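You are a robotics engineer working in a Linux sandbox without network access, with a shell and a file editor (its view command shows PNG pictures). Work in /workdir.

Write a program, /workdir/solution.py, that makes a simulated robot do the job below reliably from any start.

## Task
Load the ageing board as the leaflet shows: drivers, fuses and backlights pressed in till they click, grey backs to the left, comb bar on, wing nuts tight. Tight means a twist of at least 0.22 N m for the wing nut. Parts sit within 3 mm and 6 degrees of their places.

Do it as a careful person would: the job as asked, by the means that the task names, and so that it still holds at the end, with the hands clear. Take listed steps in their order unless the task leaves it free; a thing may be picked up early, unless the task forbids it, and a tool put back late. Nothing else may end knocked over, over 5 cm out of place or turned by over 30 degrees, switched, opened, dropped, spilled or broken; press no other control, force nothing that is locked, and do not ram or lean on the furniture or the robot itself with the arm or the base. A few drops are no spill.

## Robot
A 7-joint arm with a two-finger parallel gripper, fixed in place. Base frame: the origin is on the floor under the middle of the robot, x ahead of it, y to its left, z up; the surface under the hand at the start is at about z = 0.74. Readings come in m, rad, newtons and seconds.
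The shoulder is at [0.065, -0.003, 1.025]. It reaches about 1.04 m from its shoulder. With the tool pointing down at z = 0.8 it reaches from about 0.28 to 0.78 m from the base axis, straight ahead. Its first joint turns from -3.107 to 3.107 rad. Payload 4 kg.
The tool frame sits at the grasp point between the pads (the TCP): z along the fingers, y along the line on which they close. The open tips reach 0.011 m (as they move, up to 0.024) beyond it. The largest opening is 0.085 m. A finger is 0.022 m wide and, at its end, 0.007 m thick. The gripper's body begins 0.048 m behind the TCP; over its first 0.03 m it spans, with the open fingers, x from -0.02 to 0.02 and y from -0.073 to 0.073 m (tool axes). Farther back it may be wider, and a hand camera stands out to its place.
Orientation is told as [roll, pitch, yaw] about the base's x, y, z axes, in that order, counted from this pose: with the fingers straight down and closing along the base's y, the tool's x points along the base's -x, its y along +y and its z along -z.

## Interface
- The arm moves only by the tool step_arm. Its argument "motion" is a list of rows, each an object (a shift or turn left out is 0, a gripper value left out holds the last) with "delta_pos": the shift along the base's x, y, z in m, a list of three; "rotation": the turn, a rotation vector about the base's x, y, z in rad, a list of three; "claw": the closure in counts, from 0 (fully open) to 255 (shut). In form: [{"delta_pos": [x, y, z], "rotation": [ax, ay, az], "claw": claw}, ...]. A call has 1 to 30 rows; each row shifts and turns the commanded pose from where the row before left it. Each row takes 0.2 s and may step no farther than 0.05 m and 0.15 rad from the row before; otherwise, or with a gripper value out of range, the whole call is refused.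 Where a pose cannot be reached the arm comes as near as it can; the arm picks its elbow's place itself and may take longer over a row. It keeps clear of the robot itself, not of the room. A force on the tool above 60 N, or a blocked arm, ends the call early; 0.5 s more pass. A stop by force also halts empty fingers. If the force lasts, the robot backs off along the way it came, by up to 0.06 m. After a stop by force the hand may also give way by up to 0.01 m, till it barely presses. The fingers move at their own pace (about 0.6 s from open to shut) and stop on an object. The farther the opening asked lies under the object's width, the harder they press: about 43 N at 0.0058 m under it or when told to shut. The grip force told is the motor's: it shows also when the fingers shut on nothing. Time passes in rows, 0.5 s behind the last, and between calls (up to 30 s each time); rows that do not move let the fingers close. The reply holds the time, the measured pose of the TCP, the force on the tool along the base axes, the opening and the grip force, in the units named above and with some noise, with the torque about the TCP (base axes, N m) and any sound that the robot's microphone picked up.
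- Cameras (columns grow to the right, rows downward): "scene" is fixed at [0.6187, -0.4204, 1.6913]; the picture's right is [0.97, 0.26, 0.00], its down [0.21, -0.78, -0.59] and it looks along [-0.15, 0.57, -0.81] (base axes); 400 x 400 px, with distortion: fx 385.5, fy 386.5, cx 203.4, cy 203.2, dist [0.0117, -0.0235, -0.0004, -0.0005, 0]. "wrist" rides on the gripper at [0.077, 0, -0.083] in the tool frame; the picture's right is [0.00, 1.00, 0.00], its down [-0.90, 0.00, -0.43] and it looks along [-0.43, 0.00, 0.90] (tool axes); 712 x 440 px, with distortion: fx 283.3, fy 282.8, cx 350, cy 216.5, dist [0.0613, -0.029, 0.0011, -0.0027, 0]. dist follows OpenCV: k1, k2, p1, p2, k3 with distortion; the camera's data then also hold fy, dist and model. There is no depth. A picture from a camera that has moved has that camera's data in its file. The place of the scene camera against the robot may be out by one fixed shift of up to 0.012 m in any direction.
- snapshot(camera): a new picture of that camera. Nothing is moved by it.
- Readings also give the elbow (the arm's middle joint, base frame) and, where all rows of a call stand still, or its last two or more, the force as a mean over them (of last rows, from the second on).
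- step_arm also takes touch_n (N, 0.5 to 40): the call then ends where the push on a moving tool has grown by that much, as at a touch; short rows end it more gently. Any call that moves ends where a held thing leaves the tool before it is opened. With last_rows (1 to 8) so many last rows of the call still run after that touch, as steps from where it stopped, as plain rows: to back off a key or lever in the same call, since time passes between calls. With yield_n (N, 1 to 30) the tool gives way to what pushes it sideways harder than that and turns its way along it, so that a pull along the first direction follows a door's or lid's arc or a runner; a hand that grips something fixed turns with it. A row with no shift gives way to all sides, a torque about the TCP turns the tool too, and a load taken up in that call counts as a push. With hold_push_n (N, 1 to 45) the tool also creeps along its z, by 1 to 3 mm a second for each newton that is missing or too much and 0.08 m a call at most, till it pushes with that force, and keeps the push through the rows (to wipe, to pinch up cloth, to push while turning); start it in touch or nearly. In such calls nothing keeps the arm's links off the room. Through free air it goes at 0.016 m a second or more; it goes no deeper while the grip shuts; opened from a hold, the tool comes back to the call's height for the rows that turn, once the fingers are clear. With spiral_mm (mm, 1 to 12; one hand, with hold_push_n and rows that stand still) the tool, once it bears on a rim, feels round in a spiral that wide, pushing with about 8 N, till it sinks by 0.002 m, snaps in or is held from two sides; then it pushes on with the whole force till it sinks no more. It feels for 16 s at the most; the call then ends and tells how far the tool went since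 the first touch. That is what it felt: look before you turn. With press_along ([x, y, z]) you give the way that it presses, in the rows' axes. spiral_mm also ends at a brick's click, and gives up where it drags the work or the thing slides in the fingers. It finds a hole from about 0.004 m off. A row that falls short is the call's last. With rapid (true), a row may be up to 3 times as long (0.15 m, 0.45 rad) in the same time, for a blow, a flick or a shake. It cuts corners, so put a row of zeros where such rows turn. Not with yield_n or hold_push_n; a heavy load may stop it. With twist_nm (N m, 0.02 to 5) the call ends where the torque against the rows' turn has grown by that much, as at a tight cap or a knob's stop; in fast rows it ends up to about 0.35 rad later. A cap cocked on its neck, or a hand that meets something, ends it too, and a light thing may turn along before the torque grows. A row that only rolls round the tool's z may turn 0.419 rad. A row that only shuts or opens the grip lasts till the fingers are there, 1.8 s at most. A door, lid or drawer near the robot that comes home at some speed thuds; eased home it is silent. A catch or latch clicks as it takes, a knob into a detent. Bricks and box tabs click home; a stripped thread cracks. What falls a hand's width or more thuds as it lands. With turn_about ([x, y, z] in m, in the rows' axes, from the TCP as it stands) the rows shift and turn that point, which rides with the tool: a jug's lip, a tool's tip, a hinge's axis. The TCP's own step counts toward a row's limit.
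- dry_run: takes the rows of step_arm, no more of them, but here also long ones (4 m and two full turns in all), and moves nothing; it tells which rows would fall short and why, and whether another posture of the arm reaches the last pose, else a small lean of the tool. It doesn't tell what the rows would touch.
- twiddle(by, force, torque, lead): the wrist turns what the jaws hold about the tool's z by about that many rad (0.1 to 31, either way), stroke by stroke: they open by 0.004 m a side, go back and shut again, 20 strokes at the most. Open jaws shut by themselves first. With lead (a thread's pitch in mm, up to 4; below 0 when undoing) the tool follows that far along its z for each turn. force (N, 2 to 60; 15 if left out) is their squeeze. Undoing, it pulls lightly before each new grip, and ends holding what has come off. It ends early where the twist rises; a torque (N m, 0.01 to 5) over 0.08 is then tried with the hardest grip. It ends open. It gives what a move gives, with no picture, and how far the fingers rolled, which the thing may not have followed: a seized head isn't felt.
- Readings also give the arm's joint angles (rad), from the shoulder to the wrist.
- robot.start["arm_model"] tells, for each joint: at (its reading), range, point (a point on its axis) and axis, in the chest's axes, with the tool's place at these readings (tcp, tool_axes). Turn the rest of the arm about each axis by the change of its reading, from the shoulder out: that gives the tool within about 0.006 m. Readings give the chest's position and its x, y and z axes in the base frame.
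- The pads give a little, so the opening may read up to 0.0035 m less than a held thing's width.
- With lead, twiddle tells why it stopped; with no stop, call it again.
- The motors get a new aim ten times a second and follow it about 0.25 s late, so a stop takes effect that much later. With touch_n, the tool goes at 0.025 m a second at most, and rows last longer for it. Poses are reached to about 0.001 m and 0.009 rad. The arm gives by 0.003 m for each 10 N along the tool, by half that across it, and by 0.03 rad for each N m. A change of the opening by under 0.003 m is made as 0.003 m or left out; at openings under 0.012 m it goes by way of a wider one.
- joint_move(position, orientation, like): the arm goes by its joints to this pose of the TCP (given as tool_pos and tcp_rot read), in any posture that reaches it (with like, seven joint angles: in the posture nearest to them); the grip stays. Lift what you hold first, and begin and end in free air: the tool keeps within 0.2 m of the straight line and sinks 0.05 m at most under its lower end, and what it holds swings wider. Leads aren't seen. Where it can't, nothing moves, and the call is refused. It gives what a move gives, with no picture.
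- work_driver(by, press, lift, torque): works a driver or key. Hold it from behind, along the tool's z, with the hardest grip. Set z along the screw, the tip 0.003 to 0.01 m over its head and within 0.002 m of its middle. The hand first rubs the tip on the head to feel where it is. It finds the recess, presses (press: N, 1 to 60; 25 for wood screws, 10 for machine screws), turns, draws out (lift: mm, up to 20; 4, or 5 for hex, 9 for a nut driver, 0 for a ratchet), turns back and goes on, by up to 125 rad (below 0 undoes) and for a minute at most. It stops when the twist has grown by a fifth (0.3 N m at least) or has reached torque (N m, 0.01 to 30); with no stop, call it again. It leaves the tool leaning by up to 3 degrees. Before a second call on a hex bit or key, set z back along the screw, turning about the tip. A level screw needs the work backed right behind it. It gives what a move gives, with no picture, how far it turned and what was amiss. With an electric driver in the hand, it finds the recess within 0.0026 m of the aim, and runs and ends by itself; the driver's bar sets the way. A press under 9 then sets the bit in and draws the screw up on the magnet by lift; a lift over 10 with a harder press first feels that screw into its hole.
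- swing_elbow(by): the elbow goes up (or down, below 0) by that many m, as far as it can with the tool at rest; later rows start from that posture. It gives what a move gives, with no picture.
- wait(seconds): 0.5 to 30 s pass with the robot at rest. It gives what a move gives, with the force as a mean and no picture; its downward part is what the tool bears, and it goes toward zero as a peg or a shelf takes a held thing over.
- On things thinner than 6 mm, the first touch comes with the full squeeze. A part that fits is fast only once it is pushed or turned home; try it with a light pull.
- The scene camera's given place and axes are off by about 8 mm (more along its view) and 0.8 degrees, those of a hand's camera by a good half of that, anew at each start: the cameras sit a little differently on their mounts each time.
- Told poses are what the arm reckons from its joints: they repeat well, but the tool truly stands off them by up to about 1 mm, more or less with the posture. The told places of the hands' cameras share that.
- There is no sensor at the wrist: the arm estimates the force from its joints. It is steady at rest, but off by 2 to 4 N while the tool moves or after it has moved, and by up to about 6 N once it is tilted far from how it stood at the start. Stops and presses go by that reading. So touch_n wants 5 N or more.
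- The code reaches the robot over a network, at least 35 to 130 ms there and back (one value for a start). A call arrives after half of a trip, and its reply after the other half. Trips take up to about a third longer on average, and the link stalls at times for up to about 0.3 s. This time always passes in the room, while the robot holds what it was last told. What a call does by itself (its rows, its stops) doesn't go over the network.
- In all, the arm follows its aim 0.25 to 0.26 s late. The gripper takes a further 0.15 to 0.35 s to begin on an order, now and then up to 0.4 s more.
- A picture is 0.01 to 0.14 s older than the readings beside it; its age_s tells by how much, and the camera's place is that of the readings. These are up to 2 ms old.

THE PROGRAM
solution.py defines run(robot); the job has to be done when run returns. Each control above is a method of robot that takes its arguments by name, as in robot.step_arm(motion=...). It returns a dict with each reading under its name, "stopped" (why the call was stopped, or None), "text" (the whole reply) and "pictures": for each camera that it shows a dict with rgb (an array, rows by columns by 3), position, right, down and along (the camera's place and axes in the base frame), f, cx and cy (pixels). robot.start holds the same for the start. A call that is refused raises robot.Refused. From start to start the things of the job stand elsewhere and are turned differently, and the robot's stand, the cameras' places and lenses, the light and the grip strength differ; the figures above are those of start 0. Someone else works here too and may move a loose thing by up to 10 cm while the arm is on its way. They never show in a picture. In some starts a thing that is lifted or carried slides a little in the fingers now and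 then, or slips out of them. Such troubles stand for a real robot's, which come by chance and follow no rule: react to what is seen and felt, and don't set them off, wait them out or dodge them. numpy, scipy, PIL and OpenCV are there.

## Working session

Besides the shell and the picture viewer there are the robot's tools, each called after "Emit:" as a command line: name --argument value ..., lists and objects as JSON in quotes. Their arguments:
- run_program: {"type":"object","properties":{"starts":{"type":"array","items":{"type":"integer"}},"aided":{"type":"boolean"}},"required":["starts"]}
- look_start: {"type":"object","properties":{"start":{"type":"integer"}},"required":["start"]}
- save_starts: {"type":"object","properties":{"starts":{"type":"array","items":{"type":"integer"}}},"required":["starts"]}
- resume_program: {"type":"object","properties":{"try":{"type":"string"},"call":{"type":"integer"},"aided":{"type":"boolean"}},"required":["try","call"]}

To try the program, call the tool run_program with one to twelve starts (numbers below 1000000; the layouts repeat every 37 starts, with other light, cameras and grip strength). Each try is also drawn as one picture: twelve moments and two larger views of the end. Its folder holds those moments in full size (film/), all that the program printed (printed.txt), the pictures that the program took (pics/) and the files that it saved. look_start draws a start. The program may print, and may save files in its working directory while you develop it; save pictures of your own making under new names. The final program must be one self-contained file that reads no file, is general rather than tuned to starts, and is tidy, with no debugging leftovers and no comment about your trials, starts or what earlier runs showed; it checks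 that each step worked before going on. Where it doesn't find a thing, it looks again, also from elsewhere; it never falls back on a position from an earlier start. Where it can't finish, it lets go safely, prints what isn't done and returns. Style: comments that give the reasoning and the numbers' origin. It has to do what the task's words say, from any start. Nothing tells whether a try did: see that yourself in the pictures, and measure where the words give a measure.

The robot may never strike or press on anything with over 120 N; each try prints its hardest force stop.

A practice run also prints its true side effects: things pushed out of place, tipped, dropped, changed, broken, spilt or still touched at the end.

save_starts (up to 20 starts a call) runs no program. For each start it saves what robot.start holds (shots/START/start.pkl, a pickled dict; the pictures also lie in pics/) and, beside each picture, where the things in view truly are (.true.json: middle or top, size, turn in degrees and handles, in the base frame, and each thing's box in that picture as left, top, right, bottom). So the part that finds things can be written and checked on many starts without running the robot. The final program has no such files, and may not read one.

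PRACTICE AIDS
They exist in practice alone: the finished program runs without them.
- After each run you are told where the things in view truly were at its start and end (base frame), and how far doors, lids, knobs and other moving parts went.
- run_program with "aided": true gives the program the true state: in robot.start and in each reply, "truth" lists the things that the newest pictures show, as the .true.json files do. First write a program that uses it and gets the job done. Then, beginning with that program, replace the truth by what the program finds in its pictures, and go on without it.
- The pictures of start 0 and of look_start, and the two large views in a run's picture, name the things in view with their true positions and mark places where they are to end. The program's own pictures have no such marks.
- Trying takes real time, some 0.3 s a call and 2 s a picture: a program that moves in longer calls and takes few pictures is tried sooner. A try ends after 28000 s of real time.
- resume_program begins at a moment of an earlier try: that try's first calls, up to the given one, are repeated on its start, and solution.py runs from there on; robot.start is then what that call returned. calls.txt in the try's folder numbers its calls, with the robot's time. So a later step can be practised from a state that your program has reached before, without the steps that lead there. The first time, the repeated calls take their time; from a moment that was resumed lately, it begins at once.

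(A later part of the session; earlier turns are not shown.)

```bash
cd /workdir; cat src/40_things.py; cat src/20_fit.py
```

```text
# ---------------------------------------------------------------- the things of the job
# All sizes are in mm, measured in the hand camera's pictures by fitting these same models.
# A fixture's frame lies in the middle of its top, with x to the right and y away from the robot.

COLOURS = ("white", "green", "orange")      # the leaflet's order
ZONES = (-78, 0, 78)
CARD_SOCKETS = [x + dx for x in ZONES for dx in (-26, 0, 26)]
STUDS = (-140, 140)
BOARD_HEIGHT, PLATE_HEIGHT = 21.5, 4        # of the tops over the table
SOCKET_HEIGHT, STUD_HEIGHT = 10, 106
PITCH = 1.25 * MM                           # of the studs' M8 thread


class Fixture:
    """A thing that stays put: its model, the box it stands on, and the boxes of what stands on that."""

    def __init__(self, marks, base, fittings):
        self.model, self.base, self.fittings = Model(marks), Boxes.around(base), Boxes.around(*fittings)


SOCKETS = ([centred(x - 17, -37, 11.3, 3.15, (0, SOCKET_HEIGHT)) for x in ZONES]
           + [centred(x + 19, -37, 10.5, 2.85, (0, SOCKET_HEIGHT)) for x in ZONES]
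           + [centred(x, 23, 4.1, 13.3, (0, SOCKET_HEIGHT)) for x in CARD_SOCKETS])
STRIPES = [centred(x, -9.1, 37, 3.1, (-0.02, 0)) for x in ZONES]
PRINT = centred(0, 0, 150, 60, (-0.02, 0))
BOARD = Fixture([(s, DARK) for s in SOCKETS] + [(PRINT, GREENER)]
                + [(centred(x, -5, 37.25, 50.9, (-0.02, 0)), LINE) for x in ZONES],
                centred(0, 0, 159, 65, (-BOARD_HEIGHT, 0)),
                SOCKETS + [rod(x, 18, (0, STUD_HEIGHT), 4) for x in STUDS]
                + [centred(x, 0, 10, 40, (-BOARD_HEIGHT, -15)) for x in (-166, 166)])      # its feet

PLATE_TOP, RACK_TOP = centred(0, 0, 87.85, 107.3, (-PLATE_HEIGHT, 0)), centred(0, 0, 97.8, 111.8, (-PLATE_HEIGHT, 0))
FUSE_SEATS = [flat_pose(mm(x, -31.6, 3)) for x in (-55, 0, 55)]
TUBE_SEATS = [flat_pose(mm(x, 74.4, 0)) for x in (-40, 40)]
CARD_SEATS = [flat_pose(mm(x, y, 0), 90 * DEG) for x in (65, 0, -65) for y in (-75, 0, 75)]
PLATE = Fixture([(PLATE_TOP, REDDER)], PLATE_TOP,
                [centred(x, y, 11.8, 3.7, (0, 10)) for x in (-55, 0, 55) for y in (18, -30.6)]
                + [rod(x, y, (0, z), 3.5) for x in (-40, 40) for y, z in ((-77.5, 5), (74.4, 20))]      # pegs
                + [rod(x, y, (0, 2), 4) for x in (-80, 80) for y in (-99, 99)])                         # screws
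RACK = Fixture([(RACK_TOP, REDDER)], RACK_TOP,
               [seat(centred(0, 0, 22.7, 5.2, (0, 24.5))) for seat in CARD_SEATS]
               + [rod(x, y, (0, 2), 4) for x in (-90, 90) for y in (-104, 104)])

# The leaflet is an A3 panel that leans back by 30 degrees on a flat foot. Its frame lies on the
# table under the middle of its lower edge.
PANEL = Boxes.around(box((-211, 211), (0, 300), (-6, 0))).at(Pose(mm(0, 0, 5), turn(EX * 60 * DEG)))
LEAFLET = Model([(PANEL.corners()[0], PALER)])
LEAFLET_BOXES = PANEL + Boxes.around(box((-211, 211), (0, 200), (0, 6)))


def skin(solids, count):
    """Points spread evenly over the surfaces of convex solids, and the normals there."""
    hulls = [ConvexHull(solid) for solid in solids]
    faces = np.vstack([hull.points[hull.simplices] for hull in hulls])
    areas = np.cumsum(np.linalg.norm(np.cross(faces[:, 1] - faces[:, 0], faces[:, 2] - faces[:, 0]), axis=1))
    k = np.searchsorted(areas, (np.arange(count) + 0.5) / count * areas[-1])
    shares = np.random.default_rng(0).dirichlet((1, 1, 1), count)
    return np.einsum("nk,nki->ni", shares, faces[k]), np.vstack([hull.equations[:, :3] for hull in hulls])[k]


def in_metres(grips):
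    return [(axis, width * MM, mm(*point), bite * MM) for axis, width, point, bite in grips]


class Kind:
    """A kind of part. Its frame has the origin under its foot, z up as it is fitted, x its long way.

    body, blade: convex solids. The body has the part's colour; the blade, if any, goes into a socket.
    grips: (axis to close along, width, point to hold, how far the pads may reach past that point).
    spare_grips: more of them, good only for moving the part about.
    rests: the turns from upright (in degrees about its x, y and z in turn) in which it can lie on a flat top.
    twins: the number of turns about z that leave it the same.
    slant: how far from its z the hand may point when it is fitted, in degrees.
    play: how far it can lean in its holder, in degrees.
    shiny: whether it is of bare metal, which mirrors its surroundings.
    """

    def __init__(self, name, body, blade, grips, rests, twins, slant, play=0, shiny=False, spare_grips=()):
        self.name, self.slant, self.play, self.shiny, solids = name, slant * DEG, play, shiny, body + blade
        self.clicks, (self.skin, self.normals), self.shell = bool(blade), skin(body, 240), skin(solids, 6000)[0]
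        self.model, self.boxes = Model([(s, ANY) for s in solids]), Boxes.around(*solids)
        self.corners = np.vstack(solids)
        self.middle = (self.corners.min(0) + self.corners.max(0)) / 2
        self.radius = np.linalg.norm(self.corners - self.middle, axis=1).max()
        self.grips, self.spare_grips = in_metres(grips), in_metres(spare_grips)
        self.rests = list(Rotation.from_euler("XYZ", rests, degrees=True).as_matrix())
        self.lies = self.rests + [np.eye(3)] * ((0, 0, 0) not in rests)       # a holder keeps it upright
        # The half turns that leave the body as it is, though not the blade.
        self.flips = [Pose().turned(axis * np.pi, np.vstack(body).mean(0)) for axis in (0 * UP, EX, EY, UP)]
        self.twins = [flat_pose((0, 0, 0), a) for a in np.arange(twins) * 2 * np.pi / twins]

    def showing(self, normals, to_eye):
        """How much the points of its skin count in a view. Where metal mirrors the table, they hardly do."""
        facing = np.maximum(normals @ to_eye, 0)
        return facing * np.where(self.shiny & (2 * facing * normals[..., 2] < to_eye[2] + 0.1), 0.15, 1)

    def resting(self, R, point):
        """The pose with axes R that has its middle over `point` and its lowest corner level with it."""
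        return pose_with(R, self.middle, point - UP * ((self.corners - self.middle) @ R[2]).min())

    def lying(self, point, yaw):
        """The part at rest over the point, in each way that it can lie and at each turn from `yaw` on."""
        step = 90 if self.radius > 0.03 else 20       # a long part's direction is plain to see
        return [self.resting(turn(UP * (yaw + more * DEG)) @ R, point) for R in self.lies
                for more in range(0, 360 // len(self.twins) if abs(R[2, 2]) > 0.99 else 360, step)]


WING = [(8.1, 2.4), (12.15, 3.3), (18.8, 13.1), (17.6, 20.2), (12.3, 20.2), (6.9, 11.65)]
DRIVER = Kind("driver", [centred(0, 0, 11.8, 6.75, (8.1, 29.8))], [centred(0, 0, 8, 0.6, (0, 8.1))],
              [(EX, 24, (0, 0, 20), 9), (EY, 14, (0, 0, 20), 9), (UP, 30, (0, 0, 15), 6)],
              [(90, 0, 0), (0, 90, 0), (180, 0, 0)], twins=2, slant=60, spare_grips=[(UP, 21.7, (0, 0, 19), 3)])
FUSE = Kind("fuse", [centred(0, 0, 9.5, 2.5, (7, 20))], [centred(0, 0, 7.3, 0.4, (0, 7))],
            [(EY, 5, (0, 0, 15.5), 5.5), (EX, 19, (0, 0, 14.5), 4)],
            [(90, 0, 0), (0, 90, 0), (180, 0, 0)], twins=2, slant=60, play=8)
# A backlight's grey back is on its +y side; its tab is 5 mm off the middle, so it has no twin.
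CARD = Kind("backlight", [centred(0, 0, 19, 1.5, (8, 85))], [centred(5, 0, 10, 0.6, (0, 8))],
            [(EY, 3, (5, 0, 76), 7), (EX, 38, (0, 0, 76), 8)],
            [(90, 0, 0), (-90, 0, 0), (0, 90, 0), (0, -90, 0)], twins=1, slant=75, play=2,
            spare_grips=[(EX, 38, (0, 0, z), 7) for z in (46, 17)]
            + [(EY, 3, (x, 0, z), 5) for x in (-13, 13) for z in (76, 46, 17)])
EITHER_WAY = [Pose(), flat_pose((0, 0, 0), np.pi)]
TUBE = Kind("spacer tube", [rod(0, 0, (0, 82), 9)], [], [(EX, 18, (0, 0, 72), 8)],
            [(0, 0, 0), (90, 0, 0)], twins=12, slant=75, shiny=True,
            spare_grips=[(EX, 18, (0, 0, z), 7) for z in (41, 10)])
BAR = Kind("comb bar", [centred(0, 0, 153, 12, (0, 14))], [], [(EY, 24, (0, 0, 10.5), 3.5)],
           [(0, 0, 0), (90, 0, 0)], twins=2, slant=25)
NUT = Kind("wing nut", [rod(0, 0, (0, 10.4), 8)] + [mm(*[(s * x, y, z) for x, z in WING for y in (-2, 2)])
                                                     for s in (-1, 1)], [],
           [(EX, 37.6, (0, 0, 13.5), 8)],
           [(0, 0, 0), (90, 0, 0), (90, 0, 17), (90, 0, -17), (121.4, 0, 0), (180, 0, 0)], twins=2, slant=3,
           shiny=True, spare_grips=[(EY, 16, (0, 0, 5), 4)])


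class Part:
    """One part. Its pose is None while its place is not known, and while it is in the hand."""

    def __init__(self, kind, colour, pose=None):
        self.kind, self.colour, self.pose = kind, colour, pose
        self.likely = None          # the pose to look for it in first
        self.fitted = False
        self.given_up = 0           # how often
        self.pushes = []            # where it lay each time it was pushed, and which way that was
        self.measured = False       # in depth, by several pictures; else its holder gave the pose

    def doubt(self, likely):
        """The part has to be looked for before it is handled again."""
        self.pose, self.likely = None, likely

    def in_vain(self, way, end):
        """How much a push along `way` to `end` undoes earlier ones, or repeats those that did not move the part."""
        return sum(np.exp(-span(end - start) / 0.012) + 3 * (span(self.middle - start) < 8 * MM and way @ other > 0.8)
                   for start, other in self.pushes)

    @property
    def colours(self):
        return {self.colour, "white"} if self.kind is CARD else {self.colour}      # grey counts as white

    @property
    def seated(self):
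        """Whether it stands in a holder or a socket; nothing else keeps a part upright on its blade."""
        return self.kind.clicks and self.pose.tilt < 15 * DEG

    @property
    def middle(self):
        return self.pose(self.kind.middle)


class Slot:
    """A place on the board: the pose of the part that is home there, and the height (mm) of the
    socket or stud at which the part's foot first meets it."""

    def __init__(self, name, kind, colour, place, mouth, yaw=0.0):
        self.name, self.kind, self.colour = name, kind, colour
        self.pose, self.depth = flat_pose(mm(*place), yaw), (mouth - place[2]) * MM


def leaflet_steps(zone_colours):
    """The slots in the leaflet's order. In each zone the driver is on the left and the fuse on the
    right; a backlight turned by 90 degrees has its grey back to the left."""
    zones = [(colour, ZONES[zone_colours.index(colour)]) for colour in COLOURS]
    ends = list(zip(("left", "right"), STUDS))
    return ([Slot(f"{c} driver", DRIVER, c, (x - 17, -38, 2), SOCKET_HEIGHT) for c, x in zones]
            + [Slot(f"fuse of the {c} zone", FUSE, "purple", (x + 19, -38, 3), SOCKET_HEIGHT) for c, x in zones]
            + [Slot(f"{c} backlight {k + 1}", CARD, c, (x + 26 * (k - 1), 18, 2), SOCKET_HEIGHT, 90 * DEG)
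               for c, x in zones for k in range(3)]
            + [Slot(f"{end} spacer tube", TUBE, "white", (x, 18, 0), STUD_HEIGHT) for end, x in ends]
            + [Slot("comb bar", BAR, "blue", (0, 18, 82), STUD_HEIGHT)]
            + [Slot(f"{end} wing nut", NUT, "white", (x, 18, 96), STUD_HEIGHT) for end, x in ends])


# ---------------------------------------------------------------- pictures and model fitting

class View:
    """One picture, freed of lens distortion, with its camera and the hand's boxes at that time."""

    def __init__(self, picture, hand, gain, mount):
        self.f = np.array([picture["f"], picture.get("fy", picture["f"])], float)
        self.c = np.array([picture["cx"], picture["cy"]], float)
        rgb = np.asarray(picture["rgb"], np.float32)[:, :, :3] * np.float32(gain)
        self.shape = rgb.shape[:2]
        K = np.array([[self.f[0], 0, self.c[0]], [0, self.f[1], self.c[1]], [0, 0, 1]])
        maps = cv2.initUndistortRectifyMap(K, np.array(picture.get("dist", np.zeros(5)), float), None, K,
                                           self.shape[::-1], cv2.CV_32FC1)
        self.rgb = cv2.GaussianBlur(cv2.remap(rgb, *maps, cv2.INTER_CUBIC, borderMode=cv2.BORDER_REPLICATE),
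                                    (0, 0), 0.6)
        self.filled = cv2.remap(np.ones(self.shape, np.uint8), *maps, cv2.INTER_NEAREST)
        axes = np.column_stack([picture["right"], picture["down"], picture["along"]])
        self.told = Pose(picture["position"], Rotation.from_matrix(axes).as_matrix())
        self.pose, self.hand = self.told @ mount, hand

    def lens(self, points):
        """Pixels of points in the camera's frame."""
        return points[..., :2] / np.maximum(points[..., 2:], 1e-3) * self.f + self.c

    def pixels(self, points):
        return self.lens(self.pose.inv()(points))

    def sample(self, px, image, how=cv2.INTER_LINEAR):
        """The image's values at a table of pixels; 0 outside the picture."""
        px = np.clip(px, -9, 9999).astype(np.float32)
        return cv2.remap(image, px[..., 0], px[..., 1], how)

    def sees(self, px):
        return self.sample(px[None], self.filled, cv2.INTER_NEAREST)[0] > 0

    def paint(self, image, solids, value, rim=0):
        """Fills the outline of each convex solid with `value`, and 2 px either side of it with `rim`."""
        for corners in solids:
            seen = self.pose.inv()(corners)
            front, back = seen[seen[:, 2] > 0.01], seen[seen[:, 2] <= 0.01]
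            if len(front):
                cuts = [a + (b - a) * (a[2] - 0.01) / (a[2] - b[2]) for a in front for b in back]
                hull = cv2.convexHull(np.rint(self.lens(np.vstack([front, *cuts]))).astype(np.int32))
                cv2.fillConvexPoly(image, hull, value)
                cv2.polylines(image, [hull], True, rim, 4)


# What tells a solid from its surroundings: weights on red, green and blue whose sum is higher
# inside. ANY takes whatever change of colour is the strongest, LINE a thin bright line.
DARK, GREENER, REDDER = np.array([[-0.25, -0.5, -0.25], [-0.5, 1, -0.5], [1, -1, 0]])
PALER, LINE, ANY = np.array([[0.6, 0.2, 0.2], [0.4, 0.3, 0.3], [0, 0, 0]])


class Model:
    """The edges of a thing, made from convex solids given as (corners, contrast)."""

    def __init__(self, solids):
        edges, self.planes = [], []
        for corners, contrast in solids:
            hull = ConvexHull(corners)
            normals = hull.equations[:, :3]
            # Shrunk a little, so that a solid does not hide its own edges.
            self.planes.append(np.unique(hull.equations.round(6), axis=0) + [0, 0, 0, 0.15 * MM])
            for face, k in np.ndindex(*hull.neighbors.shape):
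                other = hull.neighbors[face, k]
                if face < other and normals[face] @ normals[other] < 0.999:
                    a, b = corners[np.delete(hull.simplices[face], k)]
                    if (b - a) @ np.cross(normals[face], normals[other]) < 0:
                        a, b = b, a         # anticlockwise round the first face
                    edges.append((a, b - a, normals[face], normals[other], contrast))
        self.start, self.run, self.first, self.second, self.contrast = map(np.array, zip(*edges))
        # Sharp edges between two faces in view show too, but with no known sign.
        self.crease = ((self.first * self.second).sum(1) < 0.3) & ~self.contrast.any(1)

    def outline(self, view, pose, screens, spacing):
        """Points on the edges that the view shows, with their directions and contrasts; and how many
        there would be with nothing else in the way."""
        eye = pose.inv()(view.pose.p)
        first, second = (((eye - self.start) * normals).sum(1) > 0 for normals in (self.first, self.second))
        shown = np.nonzero((first != second) | (first & self.crease))[0]
        sight = self.start[shown] + self.run[shown] / 2 - eye
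        lengths = np.linalg.norm(np.cross(self.run[shown], sight), axis=1) / (sight ** 2).sum(1) * view.f[0]
        ends = np.cumsum(lengths)
        at = np.arange(spacing / 2, lengths.sum(), spacing)
        k = np.searchsorted(ends, at)
        share, edge = 1 - (ends[k] - at) / lengths[k], shown[k]
        points = self.start[edge] + share[:, None] * self.run[edge]
        # Blur rounds a corner, so the last 1.5 px of a long edge are left out.
        keep = (np.minimum(share, 1 - share) * lengths[k] > 1.5) | (lengths[k] < 8)
        keep &= ~blocked(eye, points, self.planes)
        count = keep.sum()
        keep &= ~blocked(view.pose.p, pose(points), (view.hand + screens).planes())
        run = self.run[edge] * np.where(first[edge], 1, -1)[:, None]
        return points[keep], run[keep], self.contrast[edge[keep]], count


def blocked(eye, points, solids):
    """Which points are hidden from the eye by convex solids, each given by its planes."""
    if not solids:
        return np.zeros(len(points), bool)
    planes, starts = np.vstack(solids), np.cumsum([0] + [len(s) for s in solids[:-1]])
    rate = (points - eye) @ planes[:, :3].T + 1e-12
    cut = -(planes[:, :3] @ eye + planes[:, 3]) / rate
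    enters = np.maximum.reduceat(np.where(rate < 0, cut, -np.inf), starts, axis=1)
    leaves = np.minimum.reduceat(np.where(rate > 0, cut, np.inf), starts, axis=1)
    return ((enters < leaves) & (enters > 0) & (enters < 1)).any(1)


def find_edges(view, model, pose, screens, reach, spacing):
    """Looks up to `reach` px across the model's outline for the edge that belongs there.

    Returns the outline points where one was found, with their normals and the edges' pixels,
    and the numbers of outline points that are in view and that are hidden.
    """
    points, run, weights, count = model.outline(view, pose, screens, spacing)
    px = view.pixels(pose(points))
    along = view.pixels(pose(points + 1e-3 * run)) - px
    along /= np.linalg.norm(along, axis=1, keepdims=True) + 1e-12
    normal = np.column_stack([-along[:, 1], along[:, 0]])
    ok = view.sees(px + (reach + 2) * normal) & view.sees(px - (reach + 2) * normal) if len(px) else []
    points, weights, px, along, normal = (a[ok] for a in (points, weights, px, along, normal))
    if not len(px):
        return (points, normal, px), (0, count)
    steps = np.arange(-reach - 2, reach + 2.01, 0.5)
    across = px[:, None] + steps[None, :, None] * normal[:, None]
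    colour = np.mean([view.sample(across + s * along[:, None], view.rgb) for s in (-1, 0, 1)], axis=0)
    drop = (colour[:, 2:-6] + colour[:, 3:-5] - colour[:, 5:-3] - colour[:, 6:-2]) / 3
    ridge = colour[:, 4:-4] - (colour[:, 1:-7] + colour[:, 7:-1]) / 2
    score = np.einsum("nsc,nc->ns", np.where((weights == LINE).all(1)[:, None, None], ridge, drop), weights)
    score = np.where(weights.any(1)[:, None], score, np.linalg.norm(drop, axis=2) / np.sqrt(2))
    steps = steps[4:-4]
    peak = np.zeros_like(score)
    peak[:, 1:-1] = score[:, 1:-1] * ((score[:, 1:-1] >= score[:, :-2]) & (score[:, 1:-1] > score[:, 2:]))
    # Of several edges the nearer one wins, unless the other is much the stronger.
    best = np.clip(np.argmax(np.sqrt(np.maximum(peak, 0)) * (1 - 0.5 * (steps / reach) ** 2), axis=1),
                   1, len(steps) - 2)
    n = np.arange(len(px))
    before, top, after = score[n, best - 1], score[n, best], score[n, best + 1]
    offset = steps[best] + 0.25 * np.clip((before - after) / np.minimum(before - 2 * top + after, -1e-6), -1, 1)
    ok = peak[n, best] > 4      # grey levels per px; the grain stays under 3
    return (points[ok], normal[ok], (px + offset[:, None] * normal)[ok]), (len(px), count - len(px))


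def fit(views, model, place, sigma, reaches, screens=Boxes.around(), spacing=3.0, tolerance=1.0, wary=False):
    """Fits the numbers x of place(x, k), the model's pose for view k, to the pictures' edges.

    sigma is how far each number is expected to lie from 0; `screens` may hide the model.
    Returns x and the share of the visible outline that ends within `tolerance` px of an edge.
    If `wary`, hidden outline counts too, as half found, so that a pose gains nothing by hiding.
    """
    sigma = np.asarray(sigma, float)
    x, share = np.zeros(len(sigma)), 0.0
    for reach in reaches:
        found = [find_edges(v, model, place(x, k), screens, reach, spacing) for k, v in enumerate(views)]

        def misses(x):
            return np.concatenate([((views[k].pixels(place(x, k)(points)) - edge) * normal).sum(1)
                                   for k, ((points, normal, edge), _) in enumerate(found)])

        miss = misses(x)
        if len(miss) < 8:
            return x, 0.0
        slope = np.column_stack([(misses(x + d) - miss) / 0.01 for d in np.diag(sigma * 0.01)])
        step = np.zeros(len(x))
        for scale in np.geomspace(reach / 2, max(reach / 8, 0.4), 6):
            # Cauchy weights drop edges that belong to something else. Neighbouring points
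            # share their errors, so each counts as if good to 1 px only.
            weight = 1 / (1 + ((miss + slope @ step) / scale) ** 2)
            step = -np.linalg.solve(slope.T @ (slope * weight[:, None]) + np.eye(len(x)),
                                    slope.T @ (miss * weight) + x / sigma)
        x = x + step * sigma
        shown, hidden = np.sum([counts for _, counts in found], axis=0) * [1, wary]
        share = ((np.abs(miss + slope @ step) < tolerance).sum() + hidden / 2) / (shown + hidden)
    return x, share


def fit_pose(views, model, guess, shift, swing, reaches, pivot=np.zeros(3), axes=np.eye(3), **options):
    """Fits a model's pose. It is expected within `shift` (mm) of the guess along the given axes,
    and within `swing` (degrees) about them, turning on the model's point `pivot`."""
    about = guess(pivot)

    def place(x, _=None):
        return guess.turned(axes @ x[3:], about).shifted(axes @ x[:3])

    x, share = fit(views, model, place, np.concatenate([mm(*shift), np.multiply(swing, DEG)]), reaches, **options)
    return place(x), share
```

```bash
cd /workdir; cat src/50_bench.py
```

```text
# ---------------------------------------------------------------- what is where

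# Colours after balancing a picture so that the table top shows as TABLE_COLOUR.
TABLE_COLOUR, BROWN, PRINT_GREEN = np.array([[46, 100, 88], [128, 104, 82], [50, 118, 72]], float)
PAINTS = {"white": (1, 1, 1), "green": (0.48, 1, 0.48), "orange": (1, 0.6, 0.16),
          "purple": (0.62, 0.36, 1), "blue": (0.25, 0.45, 1)}


def colour_scores(rgb):
    """How near each colour is in hue to each of PAINTS, as cosines."""
    rgb = np.asarray(rgb) / (np.linalg.norm(rgb, axis=-1, keepdims=True) + 1e-6)
    return rgb @ np.array([unit(paint) for paint in PAINTS.values()]).T


def lamp_colour(rgb):
    return COLOURS[colour_scores(rgb)[:3].argmax()]


def colours_at(views, points, screens):
    """For each view the colours of the points; NaN where it does not show them."""
    colours = []
    for view in views:
        px = view.pixels(points)
        shown = view.sees(px) & ~blocked(view.pose.p, points, (view.hand + screens).planes())
        colours.append(np.where(shown[:, None], view.sample(px[None], view.rgb)[0], np.nan))
    return np.array(colours)


def colour_at(views, points, screens=Boxes.around()):
    """The median colour of some points over the views that show them; black if none does."""
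    colours = colours_at(views, points, screens)
    seen = colours[~np.isnan(colours[..., 0])]
    return np.median(seen, axis=0) if len(seen) else np.zeros(3)


def centred_bar(views, pose, screens):
    """The bar's long edges fit as well at any place along it. So its pose is slid to where it covers the
    most that is blue and the least that is not."""
    xs = np.arange(-400, 401)
    colours = colours_at(views, pose(mm(*[(x, y, 7) for y in (-7, 7) for x in xs])), screens).reshape(-1, len(xs), 3)
    blue, shown = colour_scores(colours).argmax(-1) == list(PAINTS).index("blue"), ~np.isnan(colours[..., 0])
    cover = np.convolve((2 * blue - shown).sum(0), np.abs(xs) * MM < BAR.radius, "same")
    return pose.shifted(pose.x * xs[np.argmax(cover - 0.1 * np.abs(xs))] * MM)


def grooved_bar(views, pose, screens):
    """The bar's outline fits either way up; only its nine grooves tell which side is its underside. Over
    each 26 mm they change the brightness by 40 per cent, where on the plain top it stays within 5."""
    pose = pose @ BAR.flips[int(pose.z[2] < 0)]
    line = mm(*[(x, 12 * pose.y[2], 14 - 2.5 * abs(pose.y[2])) for x in range(-117, 117)])
    shades = colours_at(views, pose(line), screens).sum(-1).reshape(-1, 26)
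    ripples = np.ptp(shades, axis=1) / (shades.max(1) + 1)
    return pose @ BAR.flips[int((ripples > 0.15).sum() > (ripples < 0.15).sum())]


def disc(diameter):
    return cv2.getStructuringElement(cv2.MORPH_ELLIPSE, (int(diameter) | 1,) * 2)


def grid(frame, half_x, half_y, cell):
    """A table of points on the frame's level plane."""
    x, y = np.meshgrid(np.arange(-half_x, half_x, cell), np.arange(-half_y, half_y, cell))
    return frame(np.dstack([x, y, 0 * x]))


def coverage(views, points, test):
    """For each point the share of the views showing it in which its colour passes the test."""
    passed, shown = np.zeros((2, *points.shape[:2]), np.float32)
    for view in views:
        clear = view.filled.copy()
        view.paint(clear, view.hand.corners(), 0)
        px = view.pixels(points)
        clear = view.sample(px, clear, cv2.INTER_NEAREST)
        passed += clear * test(*view.sample(px, view.rgb).transpose(2, 0, 1))
        shown += clear
    return passed / np.maximum(shown, 1)


def find_patch(cover, points, inside, outside, yaws):
    """Slides and turns a stencil over the map, for the most cover inside and the least outside.

    inside and outside are lists of solids seen from above. Returns the stencil's pose and the
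    mean cover inside less that outside.
    """
    step, best = points[0, 1] - points[0, 0], (-1.0, None)
    cell, size = np.linalg.norm(step), np.abs(np.vstack(outside)).max() * 1.42
    x, y = np.meshgrid(*[np.arange(-int(size / cell), int(size / cell) + 1) * cell] * 2)
    spots = np.column_stack([x.ravel(), y.ravel(), 0 * x.ravel()])
    for yaw in yaws:
        inner, outer = (Boxes.around(*solids).grown(UP).at(flat_pose((0, 0, 0), yaw - bearing(step))).holds(spots)
                        for solids in (inside, outside))
        outer &= ~inner
        stencil = (inner / inner.sum() - outer / outer.sum()).reshape(x.shape).astype(np.float32)
        _, score, _, (col, row) = cv2.minMaxLoc(cv2.filter2D(cover, -1, stencil, borderType=cv2.BORDER_CONSTANT))
        if score > best[0]:
            best = score, flat_pose(points[row, col], yaw)
    return best[1], best[0]


def with_rim(solid):
    """A solid's corners pushed 20 mm outwards."""
    return solid + np.sign(solid) * 20 * MM


def groups(points, radius):
    """Splits points into groups that are no wider than twice the radius, the fullest first."""
    while len(points):
        near = span(points[:, None] - points) < radius
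        taken = span(points - points[near[near.sum(1).argmax()]].mean(0)) < radius + 2 * MM
        yield points[taken]
        points = points[~taken]


class Bench:
    """The places of the fixtures and the parts, and the specks: small cells in which something
    lies that has not been recognised yet."""

    CELL = 2 * MM
    STRANGE = 26        # grey levels; a bare top's grain and mottling stay under this

    def __init__(self):
        self.table = 0.74       # the task's figure, until the board has been measured
        self.board = self.plate = self.rack = self.leaflet = None
        self.parts, self.zone_colours = [], ()
        self.specks, self.speck_colours = np.zeros((0, 3)), np.zeros(0, int)
        self.rim = None         # the hull of the table top

    # Finding the fixtures.

    def find_board(self, views):
        """The print is greener than the table and has less blue in it."""
        points = grid(flat_pose([*views[0].pose.p[:2], self.table + BOARD_HEIGHT * MM]), 0.8, 0.8, 5 * MM)
        cover = coverage(views, points, lambda r, g, b: (g > 1.2 * r) & (b < 0.76 * g))
        guess, score = find_patch(cover, points, [PRINT], [with_rim(PRINT)], np.arange(0, 180, 3) * DEG)
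        if score < 0.35:
            return False
        fits = [fit_pose(views, BOARD.model, guess @ side, (10, 10, 4), (0.3, 0.3, 3), (8, 6, 4, 3, 2))
                for side in EITHER_WAY]
        self.board, share = max(fits, key=lambda f: f[1])
        return share > 0.4

    def find_rim(self, views):
        """The table top is the largest teal patch."""
        points = grid(flat_pose([*self.board.p[:2], self.table], bearing(self.board.x)), 0.8, 0.5, 4 * MM)
        teal = coverage(views, points, lambda r, g, b: (g > 1.3 * r) & (b > 0.7 * g) & (g > 30)) > 0.7
        _, patches = cv2.connectedComponents(cv2.morphologyEx(teal.astype(np.uint8), cv2.MORPH_OPEN, disc(5)))
        self.rim = ConvexHull(points[patches == np.bincount(patches[patches > 0]).argmax(), :2])
        return points

    def find_surroundings(self, views):
        """The table's edge, the two brown plates and the leaflet, which stand about square to the board."""
        points = self.find_rim(views)
        inland = self.inland(points) > 0.01
        yaws = bearing(self.board.x) + np.arange(-24, 25, 3) * DEG
        brown = inland * coverage(views, points, lambda r, g, b: (r > 1.08 * g) & (g > 1.05 * b))
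        purple = coverage(views, points + 15 * MM * UP, lambda r, g, b: (b > 1.5 * g) & (r > 1.2 * g))
        plates = []
        for _ in range(2):
            pose, score = find_patch(brown, points, [PLATE_TOP], [with_rim(PLATE_TOP)], yaws)
            if score < 0.3:
                return False
            near = span(points - pose.p) < 0.16
            brown[near] = 0
            plates.append((purple[near].sum(), pose))
        (_, self.rack), (_, self.plate) = sorted(plates, key=lambda p: p[0])       # the fuses are on the plate
        pale = inland * coverage(views, points, lambda r, g, b: (r > 0.8 * g) & (b > 0.8 * g))
        self.leaflet, score = find_patch(pale, points, [box((-211, 211), (0, 60), (0, 1))],
                                         [box((-241, 241), (-30, 30), (0, 1))], yaws)
        return score > 0.3 and self.fit_surroundings(views, (16, 12, 8, 5, 3))

    def fit_surroundings(self, views, reaches):
        shares = []
        for name, model, z in (("plate", PLATE.model, PLATE_HEIGHT), ("rack", RACK.model, PLATE_HEIGHT),
                               ("leaflet", LEAFLET, 0)):
            guess = getattr(self, name)
            pose, share = fit_pose(views, model, guess.raised(self.table + z * MM - guess.p[2]),
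                                   (15, 15, 0.5), (0.05, 0.05, 4), reaches, spacing=6)
            setattr(self, name, pose)
            shares.append(share)
        return min(shares) > 0.1

    def calibrate(self, views, height_error):
        """Fits the board's pose together with the true seat of the camera on the hand, which is
        some 5 mm and half a degree from the told one. Returns that correction."""
        def place(x, k):
            # Moving the camera comes to the same as moving the board the other way.
            return views[k].pose @ (views[k].told @ Pose().nudged(x[:6])).inv() @ self.board.nudged(x[6:])

        sigma = [*mm(6, 6, 6), 0.01, 0.01, 0.01, *mm(10, 10, height_error), 0.002, 0.002, 0.03]
        x, share = fit(views, BOARD.model, place, sigma, (12, 10, 8, 6, 4, 3, 2, 2), spacing=6)
        if share < 0.5:
            raise Trouble("the board does not look the same from all sides")
        self.board, mount = self.board.nudged(x[6:]), Pose().nudged(x[:6])
        self.table = self.board.p[2] - BOARD_HEIGHT * MM
        for view in views:
            view.pose = view.told @ mount
        return mount

    def take_stock(self, views):
        """Reads the zones' colours, and lists the parts. Those in holders are placed by their holders."""
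        stripes = [colour_scores(colour_at(views, self.board(mm(*[(x + d, -9.1, 0) for d in (-20, 0, 20)]))))
                   for x in ZONES]
        order = max(itertools.permutations(range(3)), key=lambda o: sum(s[k] for s, k in zip(stripes, o)))
        self.zone_colours = [COLOURS[k] for k in order]
        self.parts = [Part(FUSE, "purple", self.plate @ pose) for pose in FUSE_SEATS]
        self.parts += [Part(TUBE, "white", self.plate @ pose) for pose in TUBE_SEATS]
        cards = [Part(CARD, None, self.rack @ pose) for pose in CARD_SEATS]
        screens = Boxes.join(CARD.boxes.at(card.pose) for card in cards)
        for card in cards:
            # The front is more colourful than the grey back, or, if it is white, half as bright again.
            faces = [colour_at(views, card.pose(mm(*[(x, y, 70) for x in (-8, 0, 8)])), screens) for y in (-2, 2)]
            front = np.argmax([face.max() + np.ptp(face) for face in faces])
            card.colour, card.pose = lamp_colour(faces[front]), card.pose @ EITHER_WAY[front]
        self.parts += cards + [Part(BAR, "blue")] + [Part(DRIVER, colour) for colour in COLOURS[::-1]]
        self.parts += [Part(NUT, "white") for _ in STUDS]

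    # The room that things take up.

    def inland(self, points):
        """How far inside the table's edge each point lies."""
        return -(points[..., :2] @ self.rim.equations[:, :2].T + self.rim.equations[:, 2]).max(-1)

    def tops(self):
        """The boxes that parts can lie on."""
        return Boxes.join([PLATE.base.at(self.plate), RACK.base.at(self.rack), BOARD.base.at(self.board)])

    def height_under(self, points):
        """The height of the table, plate or board under each point."""
        heights, tops = np.full(len(points), self.table), self.tops()
        for k, pose in enumerate((self.plate, self.rack, self.board)):
            heights[tops[[k]].grown(UP).holds(points)] = pose.p[2]
        return heights

    def under(self, point):
        return np.append(point[:2], self.height_under(point[None]))

    def laid_flat(self, kind, pose):
        """The pose with the part flat on the top under it, if it is within 6 degrees and 4 mm of that."""
        face = np.rint(pose.R[2] * 0.503)       # the part's axis that is within 6 degrees of upright
        if face.any() and (face[2] < 1 or not kind.clicks):
            flat = kind.resting(turn(turn_onto(pose.R @ face, UP)) @ pose.R, self.under(pose(kind.middle)))
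            if np.linalg.norm(flat(kind.middle) - pose(kind.middle)) < 4 * MM:
                return flat
        return None

    def placed(self, *but):
        """The boxes of the parts whose places are known, but for some."""
        return Boxes.join(p.kind.boxes.at(p.pose) for p in self.parts if p.pose and p not in but)

    def known(self, *but):
        """The boxes of everything recognised that stands on the tops, but for some parts."""
        return Boxes.join([BOARD.fittings.at(self.board), PLATE.fittings.at(self.plate), RACK.fittings.at(self.rack),
                           LEAFLET_BOXES.at(self.leaflet), self.placed(*but)])

    def layer(self, height):
        """A box over the whole table, so many mm high."""
        return Boxes.around(box((-2000, 2000), (-2000, 2000), (-50, height))).at(flat_pose(UP * self.table))

    def obstacles(self, *but, margin=1.5 * MM):
        """What the hand must keep out of. A speck counts as 16 mm high, like a lying nut."""
        if self.leaflet is None:
            return self.layer(280)      # until the leaflet is found, it may be anywhere
        low = self.specks[self.specks[:, 2] < self.table + 0.01]        # those on the board are mostly glare
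        specks = Boxes(low + 8 * MM * UP, np.tile(np.eye(3), (len(low), 1, 1)), np.tile(mm(1, 1, 8), (len(low), 1)))
        return (self.layer(0) + self.tops()).grown(0.3 * MM) + (self.known(*but) + specks).grown(margin)

    # Finding loose things.

    def strangeness(self, view, px, covers):
        """For a table of pixels: how far the view's colour there is from that of the bare top in any
        light (NaN where `covers` are in the way), that colour, and whether the top is the board's print."""
        top = np.zeros_like(view.filled)
        view.paint(top, [np.insert(self.rim.points[self.rim.vertices], 2, self.table, axis=1)], 1)
        view.paint(top, self.tops().corners()[:2], 2, rim=4)
        view.paint(top, self.tops().corners()[2:], 0)
        view.paint(top, [self.board(PRINT)], 3)
        view.paint(top, (covers + view.hand).corners(), 0)
        top = view.sample(px, top * view.filled, cv2.INTER_NEAREST)
        rgb = view.sample(px, view.rgb)
        off = [np.linalg.norm(rgb - np.clip(rgb @ bare / (bare @ bare), 0, 1.35)[..., None] * bare, axis=2)
               for bare in (TABLE_COLOUR, BROWN, PRINT_GREEN)]       # shadows darken without limit
        # An edge of a brown plate shows a mixture of the two colours.
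        return np.choose(top, [np.nan, *off, np.abs(rgb @ unit(np.cross(TABLE_COLOUR, BROWN)))]), rgb, top == 3

    def evidence(self, view, part):
        """A picture of the evidence for the part: 1 where its colour shows and no known thing accounts for
        that, -1 where a bare top shows, and in between where the part could be behind something."""
        image, px = np.full(view.shape, -1, np.float32), np.dstack(np.indices(view.shape)[::-1])
        view.paint(image, self.known().corners(), -0.3, rim=-0.3)
        for colour in sorted(part.colours, key="white".__ne__):
            covers = [p.kind.boxes.at(p.pose) for p in self.parts if p.pose and colour in p.colours]
            covers += [Boxes.around(s).at(self.board) for s, c in zip(STRIPES, self.zone_colours) if c == colour]
            covers += [BOARD.fittings[len(SOCKETS):].at(self.board)] * (colour == "white")
            off, rgb, _ = self.strangeness(view, px, Boxes.join(covers + [LEAFLET_BOXES.at(self.leaflet)]))
            image[np.isnan(off) & (image < 0)] = 0
            # Glare turns a colour towards white, so each colour but white is given a lead.
            scores = colour_scores(rgb) + 0.03 * (np.array(list(PAINTS)) == colour) * (colour != "white")
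            image[(off > self.STRANGE) & (scores.argmax(-1) == list(PAINTS).index(colour))] = 1
        return cv2.GaussianBlur(image, (0, 0), 1)

    def support(self, views, images, part, pose):
        """The mean evidence on the part's body in this pose, over what the views would show of it.
        It is -1 for a pose that is sunk into a top or into another part, or hangs in the air."""
        kind, known, corners = part.kind, self.known(part).near(pose.p, 0.2), pose(part.kind.corners)
        clearance, boxes = (corners[:, 2] - self.table).min(), kind.boxes.at(pose)
        if (clearance < -3.5 * MM or self.tops().grown(-3.5 * MM).holds(corners).any()
                or boxes.grown(-4 * MM).meets(self.placed(part).grown(-4 * MM))
                or clearance > 3 * MM and not boxes.grown(3 * MM).meets(known + self.tops())):
            return -1.0
        points, total, count = pose(kind.skin), 0.0, 1.0
        for view, image in zip(views, images):
            px = view.pixels(points)
            weights = kind.showing(kind.normals @ pose.R.T, unit(view.pose.p - pose.p)) * view.sees(px)
            weights *= ~blocked(view.pose.p, points, (view.hand + known).planes())
            total, count = total + weights @ view.sample(px[None], image)[0], count + weights.sum()
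        return total / count

    def glimpses(self, views, images, part, point):
        """Groups of spots in the room round the point that show the part's colour in all the views."""
        spots = (grid(flat_pose([*point[:2], self.table]), 0.12, 0.12, 3 * MM).reshape(-1, 1, 3)
                 + np.arange(0, 0.12, 3 * MM)[:, None] * UP)
        odds = np.mean([view.sample(view.pixels(spots), image) for view, image in zip(views, images)], axis=0)
        odds *= (odds > 0.5) & (self.inland(spots) > 0) & (spots[..., 2] >= self.height_under(spots[:, 0])[:, None])
        if np.count_nonzero(odds) < 4:
            return []
        spots = np.random.default_rng(0).choice(spots.reshape(-1, 3), 1000, p=(odds ** 6).ravel() / (odds ** 6).sum())
        return [group for group in groups(spots, part.kind.radius + 3 * MM) if len(group) > 10]

    @staticmethod
    def tumbled(views, images, kind, spots):
        """Poses at any tilt, best first, in which the part's body covers the most evidence in all views.
        Each starts with some point of it on one of the spots, and climbs from there by random steps."""
        def covered(p, R):
            points, normals = p[:, None] + (kind.skin - kind.middle) @ R.swapaxes(1, 2), kind.normals @ R.swapaxes(1, 2)
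            return sum((kind.showing(normals, unit(view.pose.p - spots[0]))
                        * view.sample(view.pixels(points), image)).sum(1) for view, image in zip(views, images))

        chance = np.random.default_rng(0)
        R = Rotation.from_quat(chance.normal(size=(160, 4))).as_matrix()
        p = chance.choice(spots, len(R)) - np.einsum("nij,nj->ni", R, chance.choice(kind.skin, len(R)) - kind.middle)
        score = covered(p, R)
        for scale in np.geomspace(1, 0.05, 200):
            step = scale * chance.normal(size=(len(p), 6)) * chance.random((len(p), 1))
            q, S = p + 0.4 * kind.radius * step[:, :3], Rotation.from_rotvec(step[:, 3:]).as_matrix() @ R
            new = covered(q, S)
            gain = new > score
            p[gain], R[gain], score[gain] = q[gain], S[gain], new[gain]
        return [pose_with(R[k], kind.middle, p[k]) for k in np.argsort(-score)]

    def map_specks(self, views, frame, half_x, half_y):
        """Renews the specks in a rectangle. Glare wanders from view to view and things do not,
        so a cell holds something only if it looks strange in over two thirds of the views of it."""
        points = grid(frame, half_x, half_y, self.CELL)
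        points[..., 2] = self.height_under(points.reshape(-1, 3)).reshape(points.shape[:2])
        covers = self.known() + Boxes.around(*STRIPES).at(self.board)
        off, rgb, on_print = map(np.array, zip(*(self.strangeness(view, view.pixels(points + 7 * MM * UP), covers)
                                                 for view in views)))
        off[on_print != (points[..., 2] > self.table + 15 * MM)] = np.nan
        count = (~np.isnan(off)).sum(0)
        seen = (count >= 2) & (self.inland(points) > 0)
        pick = np.argsort(off, axis=0)[(count // 3,) + tuple(np.indices(count.shape))]       # NaN sorts last
        off = np.where(seen, np.take_along_axis(off, pick[None], 0)[0], 0).astype(np.float32)
        # What glare is left is wider than any part.
        strange = cv2.morphologyEx(off, cv2.MORPH_TOPHAT, disc(48 * MM / self.CELL)) > self.STRANGE
        rows, cols = (2 * k for k in np.nonzero(strange[::2, ::2]))
        cells = np.rint((frame.inv()(self.specks)[:, :2] + [half_x, half_y]) / self.CELL).astype(int)
        within = ((cells >= 0) & (cells < seen.shape[::-1])).all(1)
        self.keep_specks(~(within & seen[cells[:, 1] * within, cells[:, 0] * within]))
        self.specks = np.vstack([self.specks, points[rows, cols]])
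        self.speck_colours = np.append(self.speck_colours, colour_scores(rgb[pick[rows, cols], rows, cols]).argmax(1))

    def keep_specks(self, which):
        self.specks, self.speck_colours = self.specks[which], self.speck_colours[which]

    def enter(self, part, pose, views):
        """Notes where the views have shown a part. It explains the specks that it covers in two of them, with
        a 7 mm fringe of blur. If it is propped up, these lie under and behind it."""
        part.pose, part.measured = pose, True
        cover = part.kind.boxes.at(pose).grown(7 * MM).planes()
        covered = sum(blocked(view.pose.p, self.specks + 7 * MM * UP, cover) for view in views)
        self.keep_specks(covered < min(2, len(views)))

    def heaps(self, part):
        """Groups of specks that have the part's colour and are no wider than it, the fullest first."""
        specks = self.specks[np.isin(self.speck_colours, [list(PAINTS).index(c) for c in part.colours])]
        return [heap for heap in groups(specks, part.kind.radius + 3 * MM) if len(heap) >= 3]

    def empty_holders(self, part):
        """The poses in which the part could stand in a holder."""
        poses = {FUSE: [self.plate @ pose for pose in FUSE_SEATS],
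                 CARD: [self.rack @ pose @ side for pose in CARD_SEATS for side in EITHER_WAY]}
        others = self.placed(part).grown(2 * MM)
        return [pose for pose in poses.get(part.kind, ())
                if not any(part.kind.boxes.at(pose.raised(height)).meets(others) for height in (0, 0.012, 0.024))]

    def free_spots(self, part, goal, ample=0.06):
        """Seven places on the bare table with `ample` room round them, near the part's way to the goal and where
        the arm moves most freely, 0.58 m from its base."""
        points = grid(flat_pose(UP * self.table), 0.8, 0.8, 0.02).reshape(-1, 3)
        points = points[(np.abs(span(points) - 0.58) < 0.2) & (self.inland(points) > part.kind.radius + 0.05)]
        room = np.minimum((self.known(part) + self.tops()).distance(points),
                          span(points[:, None] - self.specks).min(1, initial=1)) - part.kind.radius
        worth = (np.minimum(room, ample) - 0.15 * np.abs(span(points) - 0.58)
                 - 0.04 * (span(points - part.middle) + span(points - goal)))
        spots = []
        for k in np.argsort(-worth):
            if room[k] > 0.012 and len(spots) < 7 and all(span(points[k] - spot) > 0.09 for spot in spots):
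                spots.append(points[k])
        return spots
```

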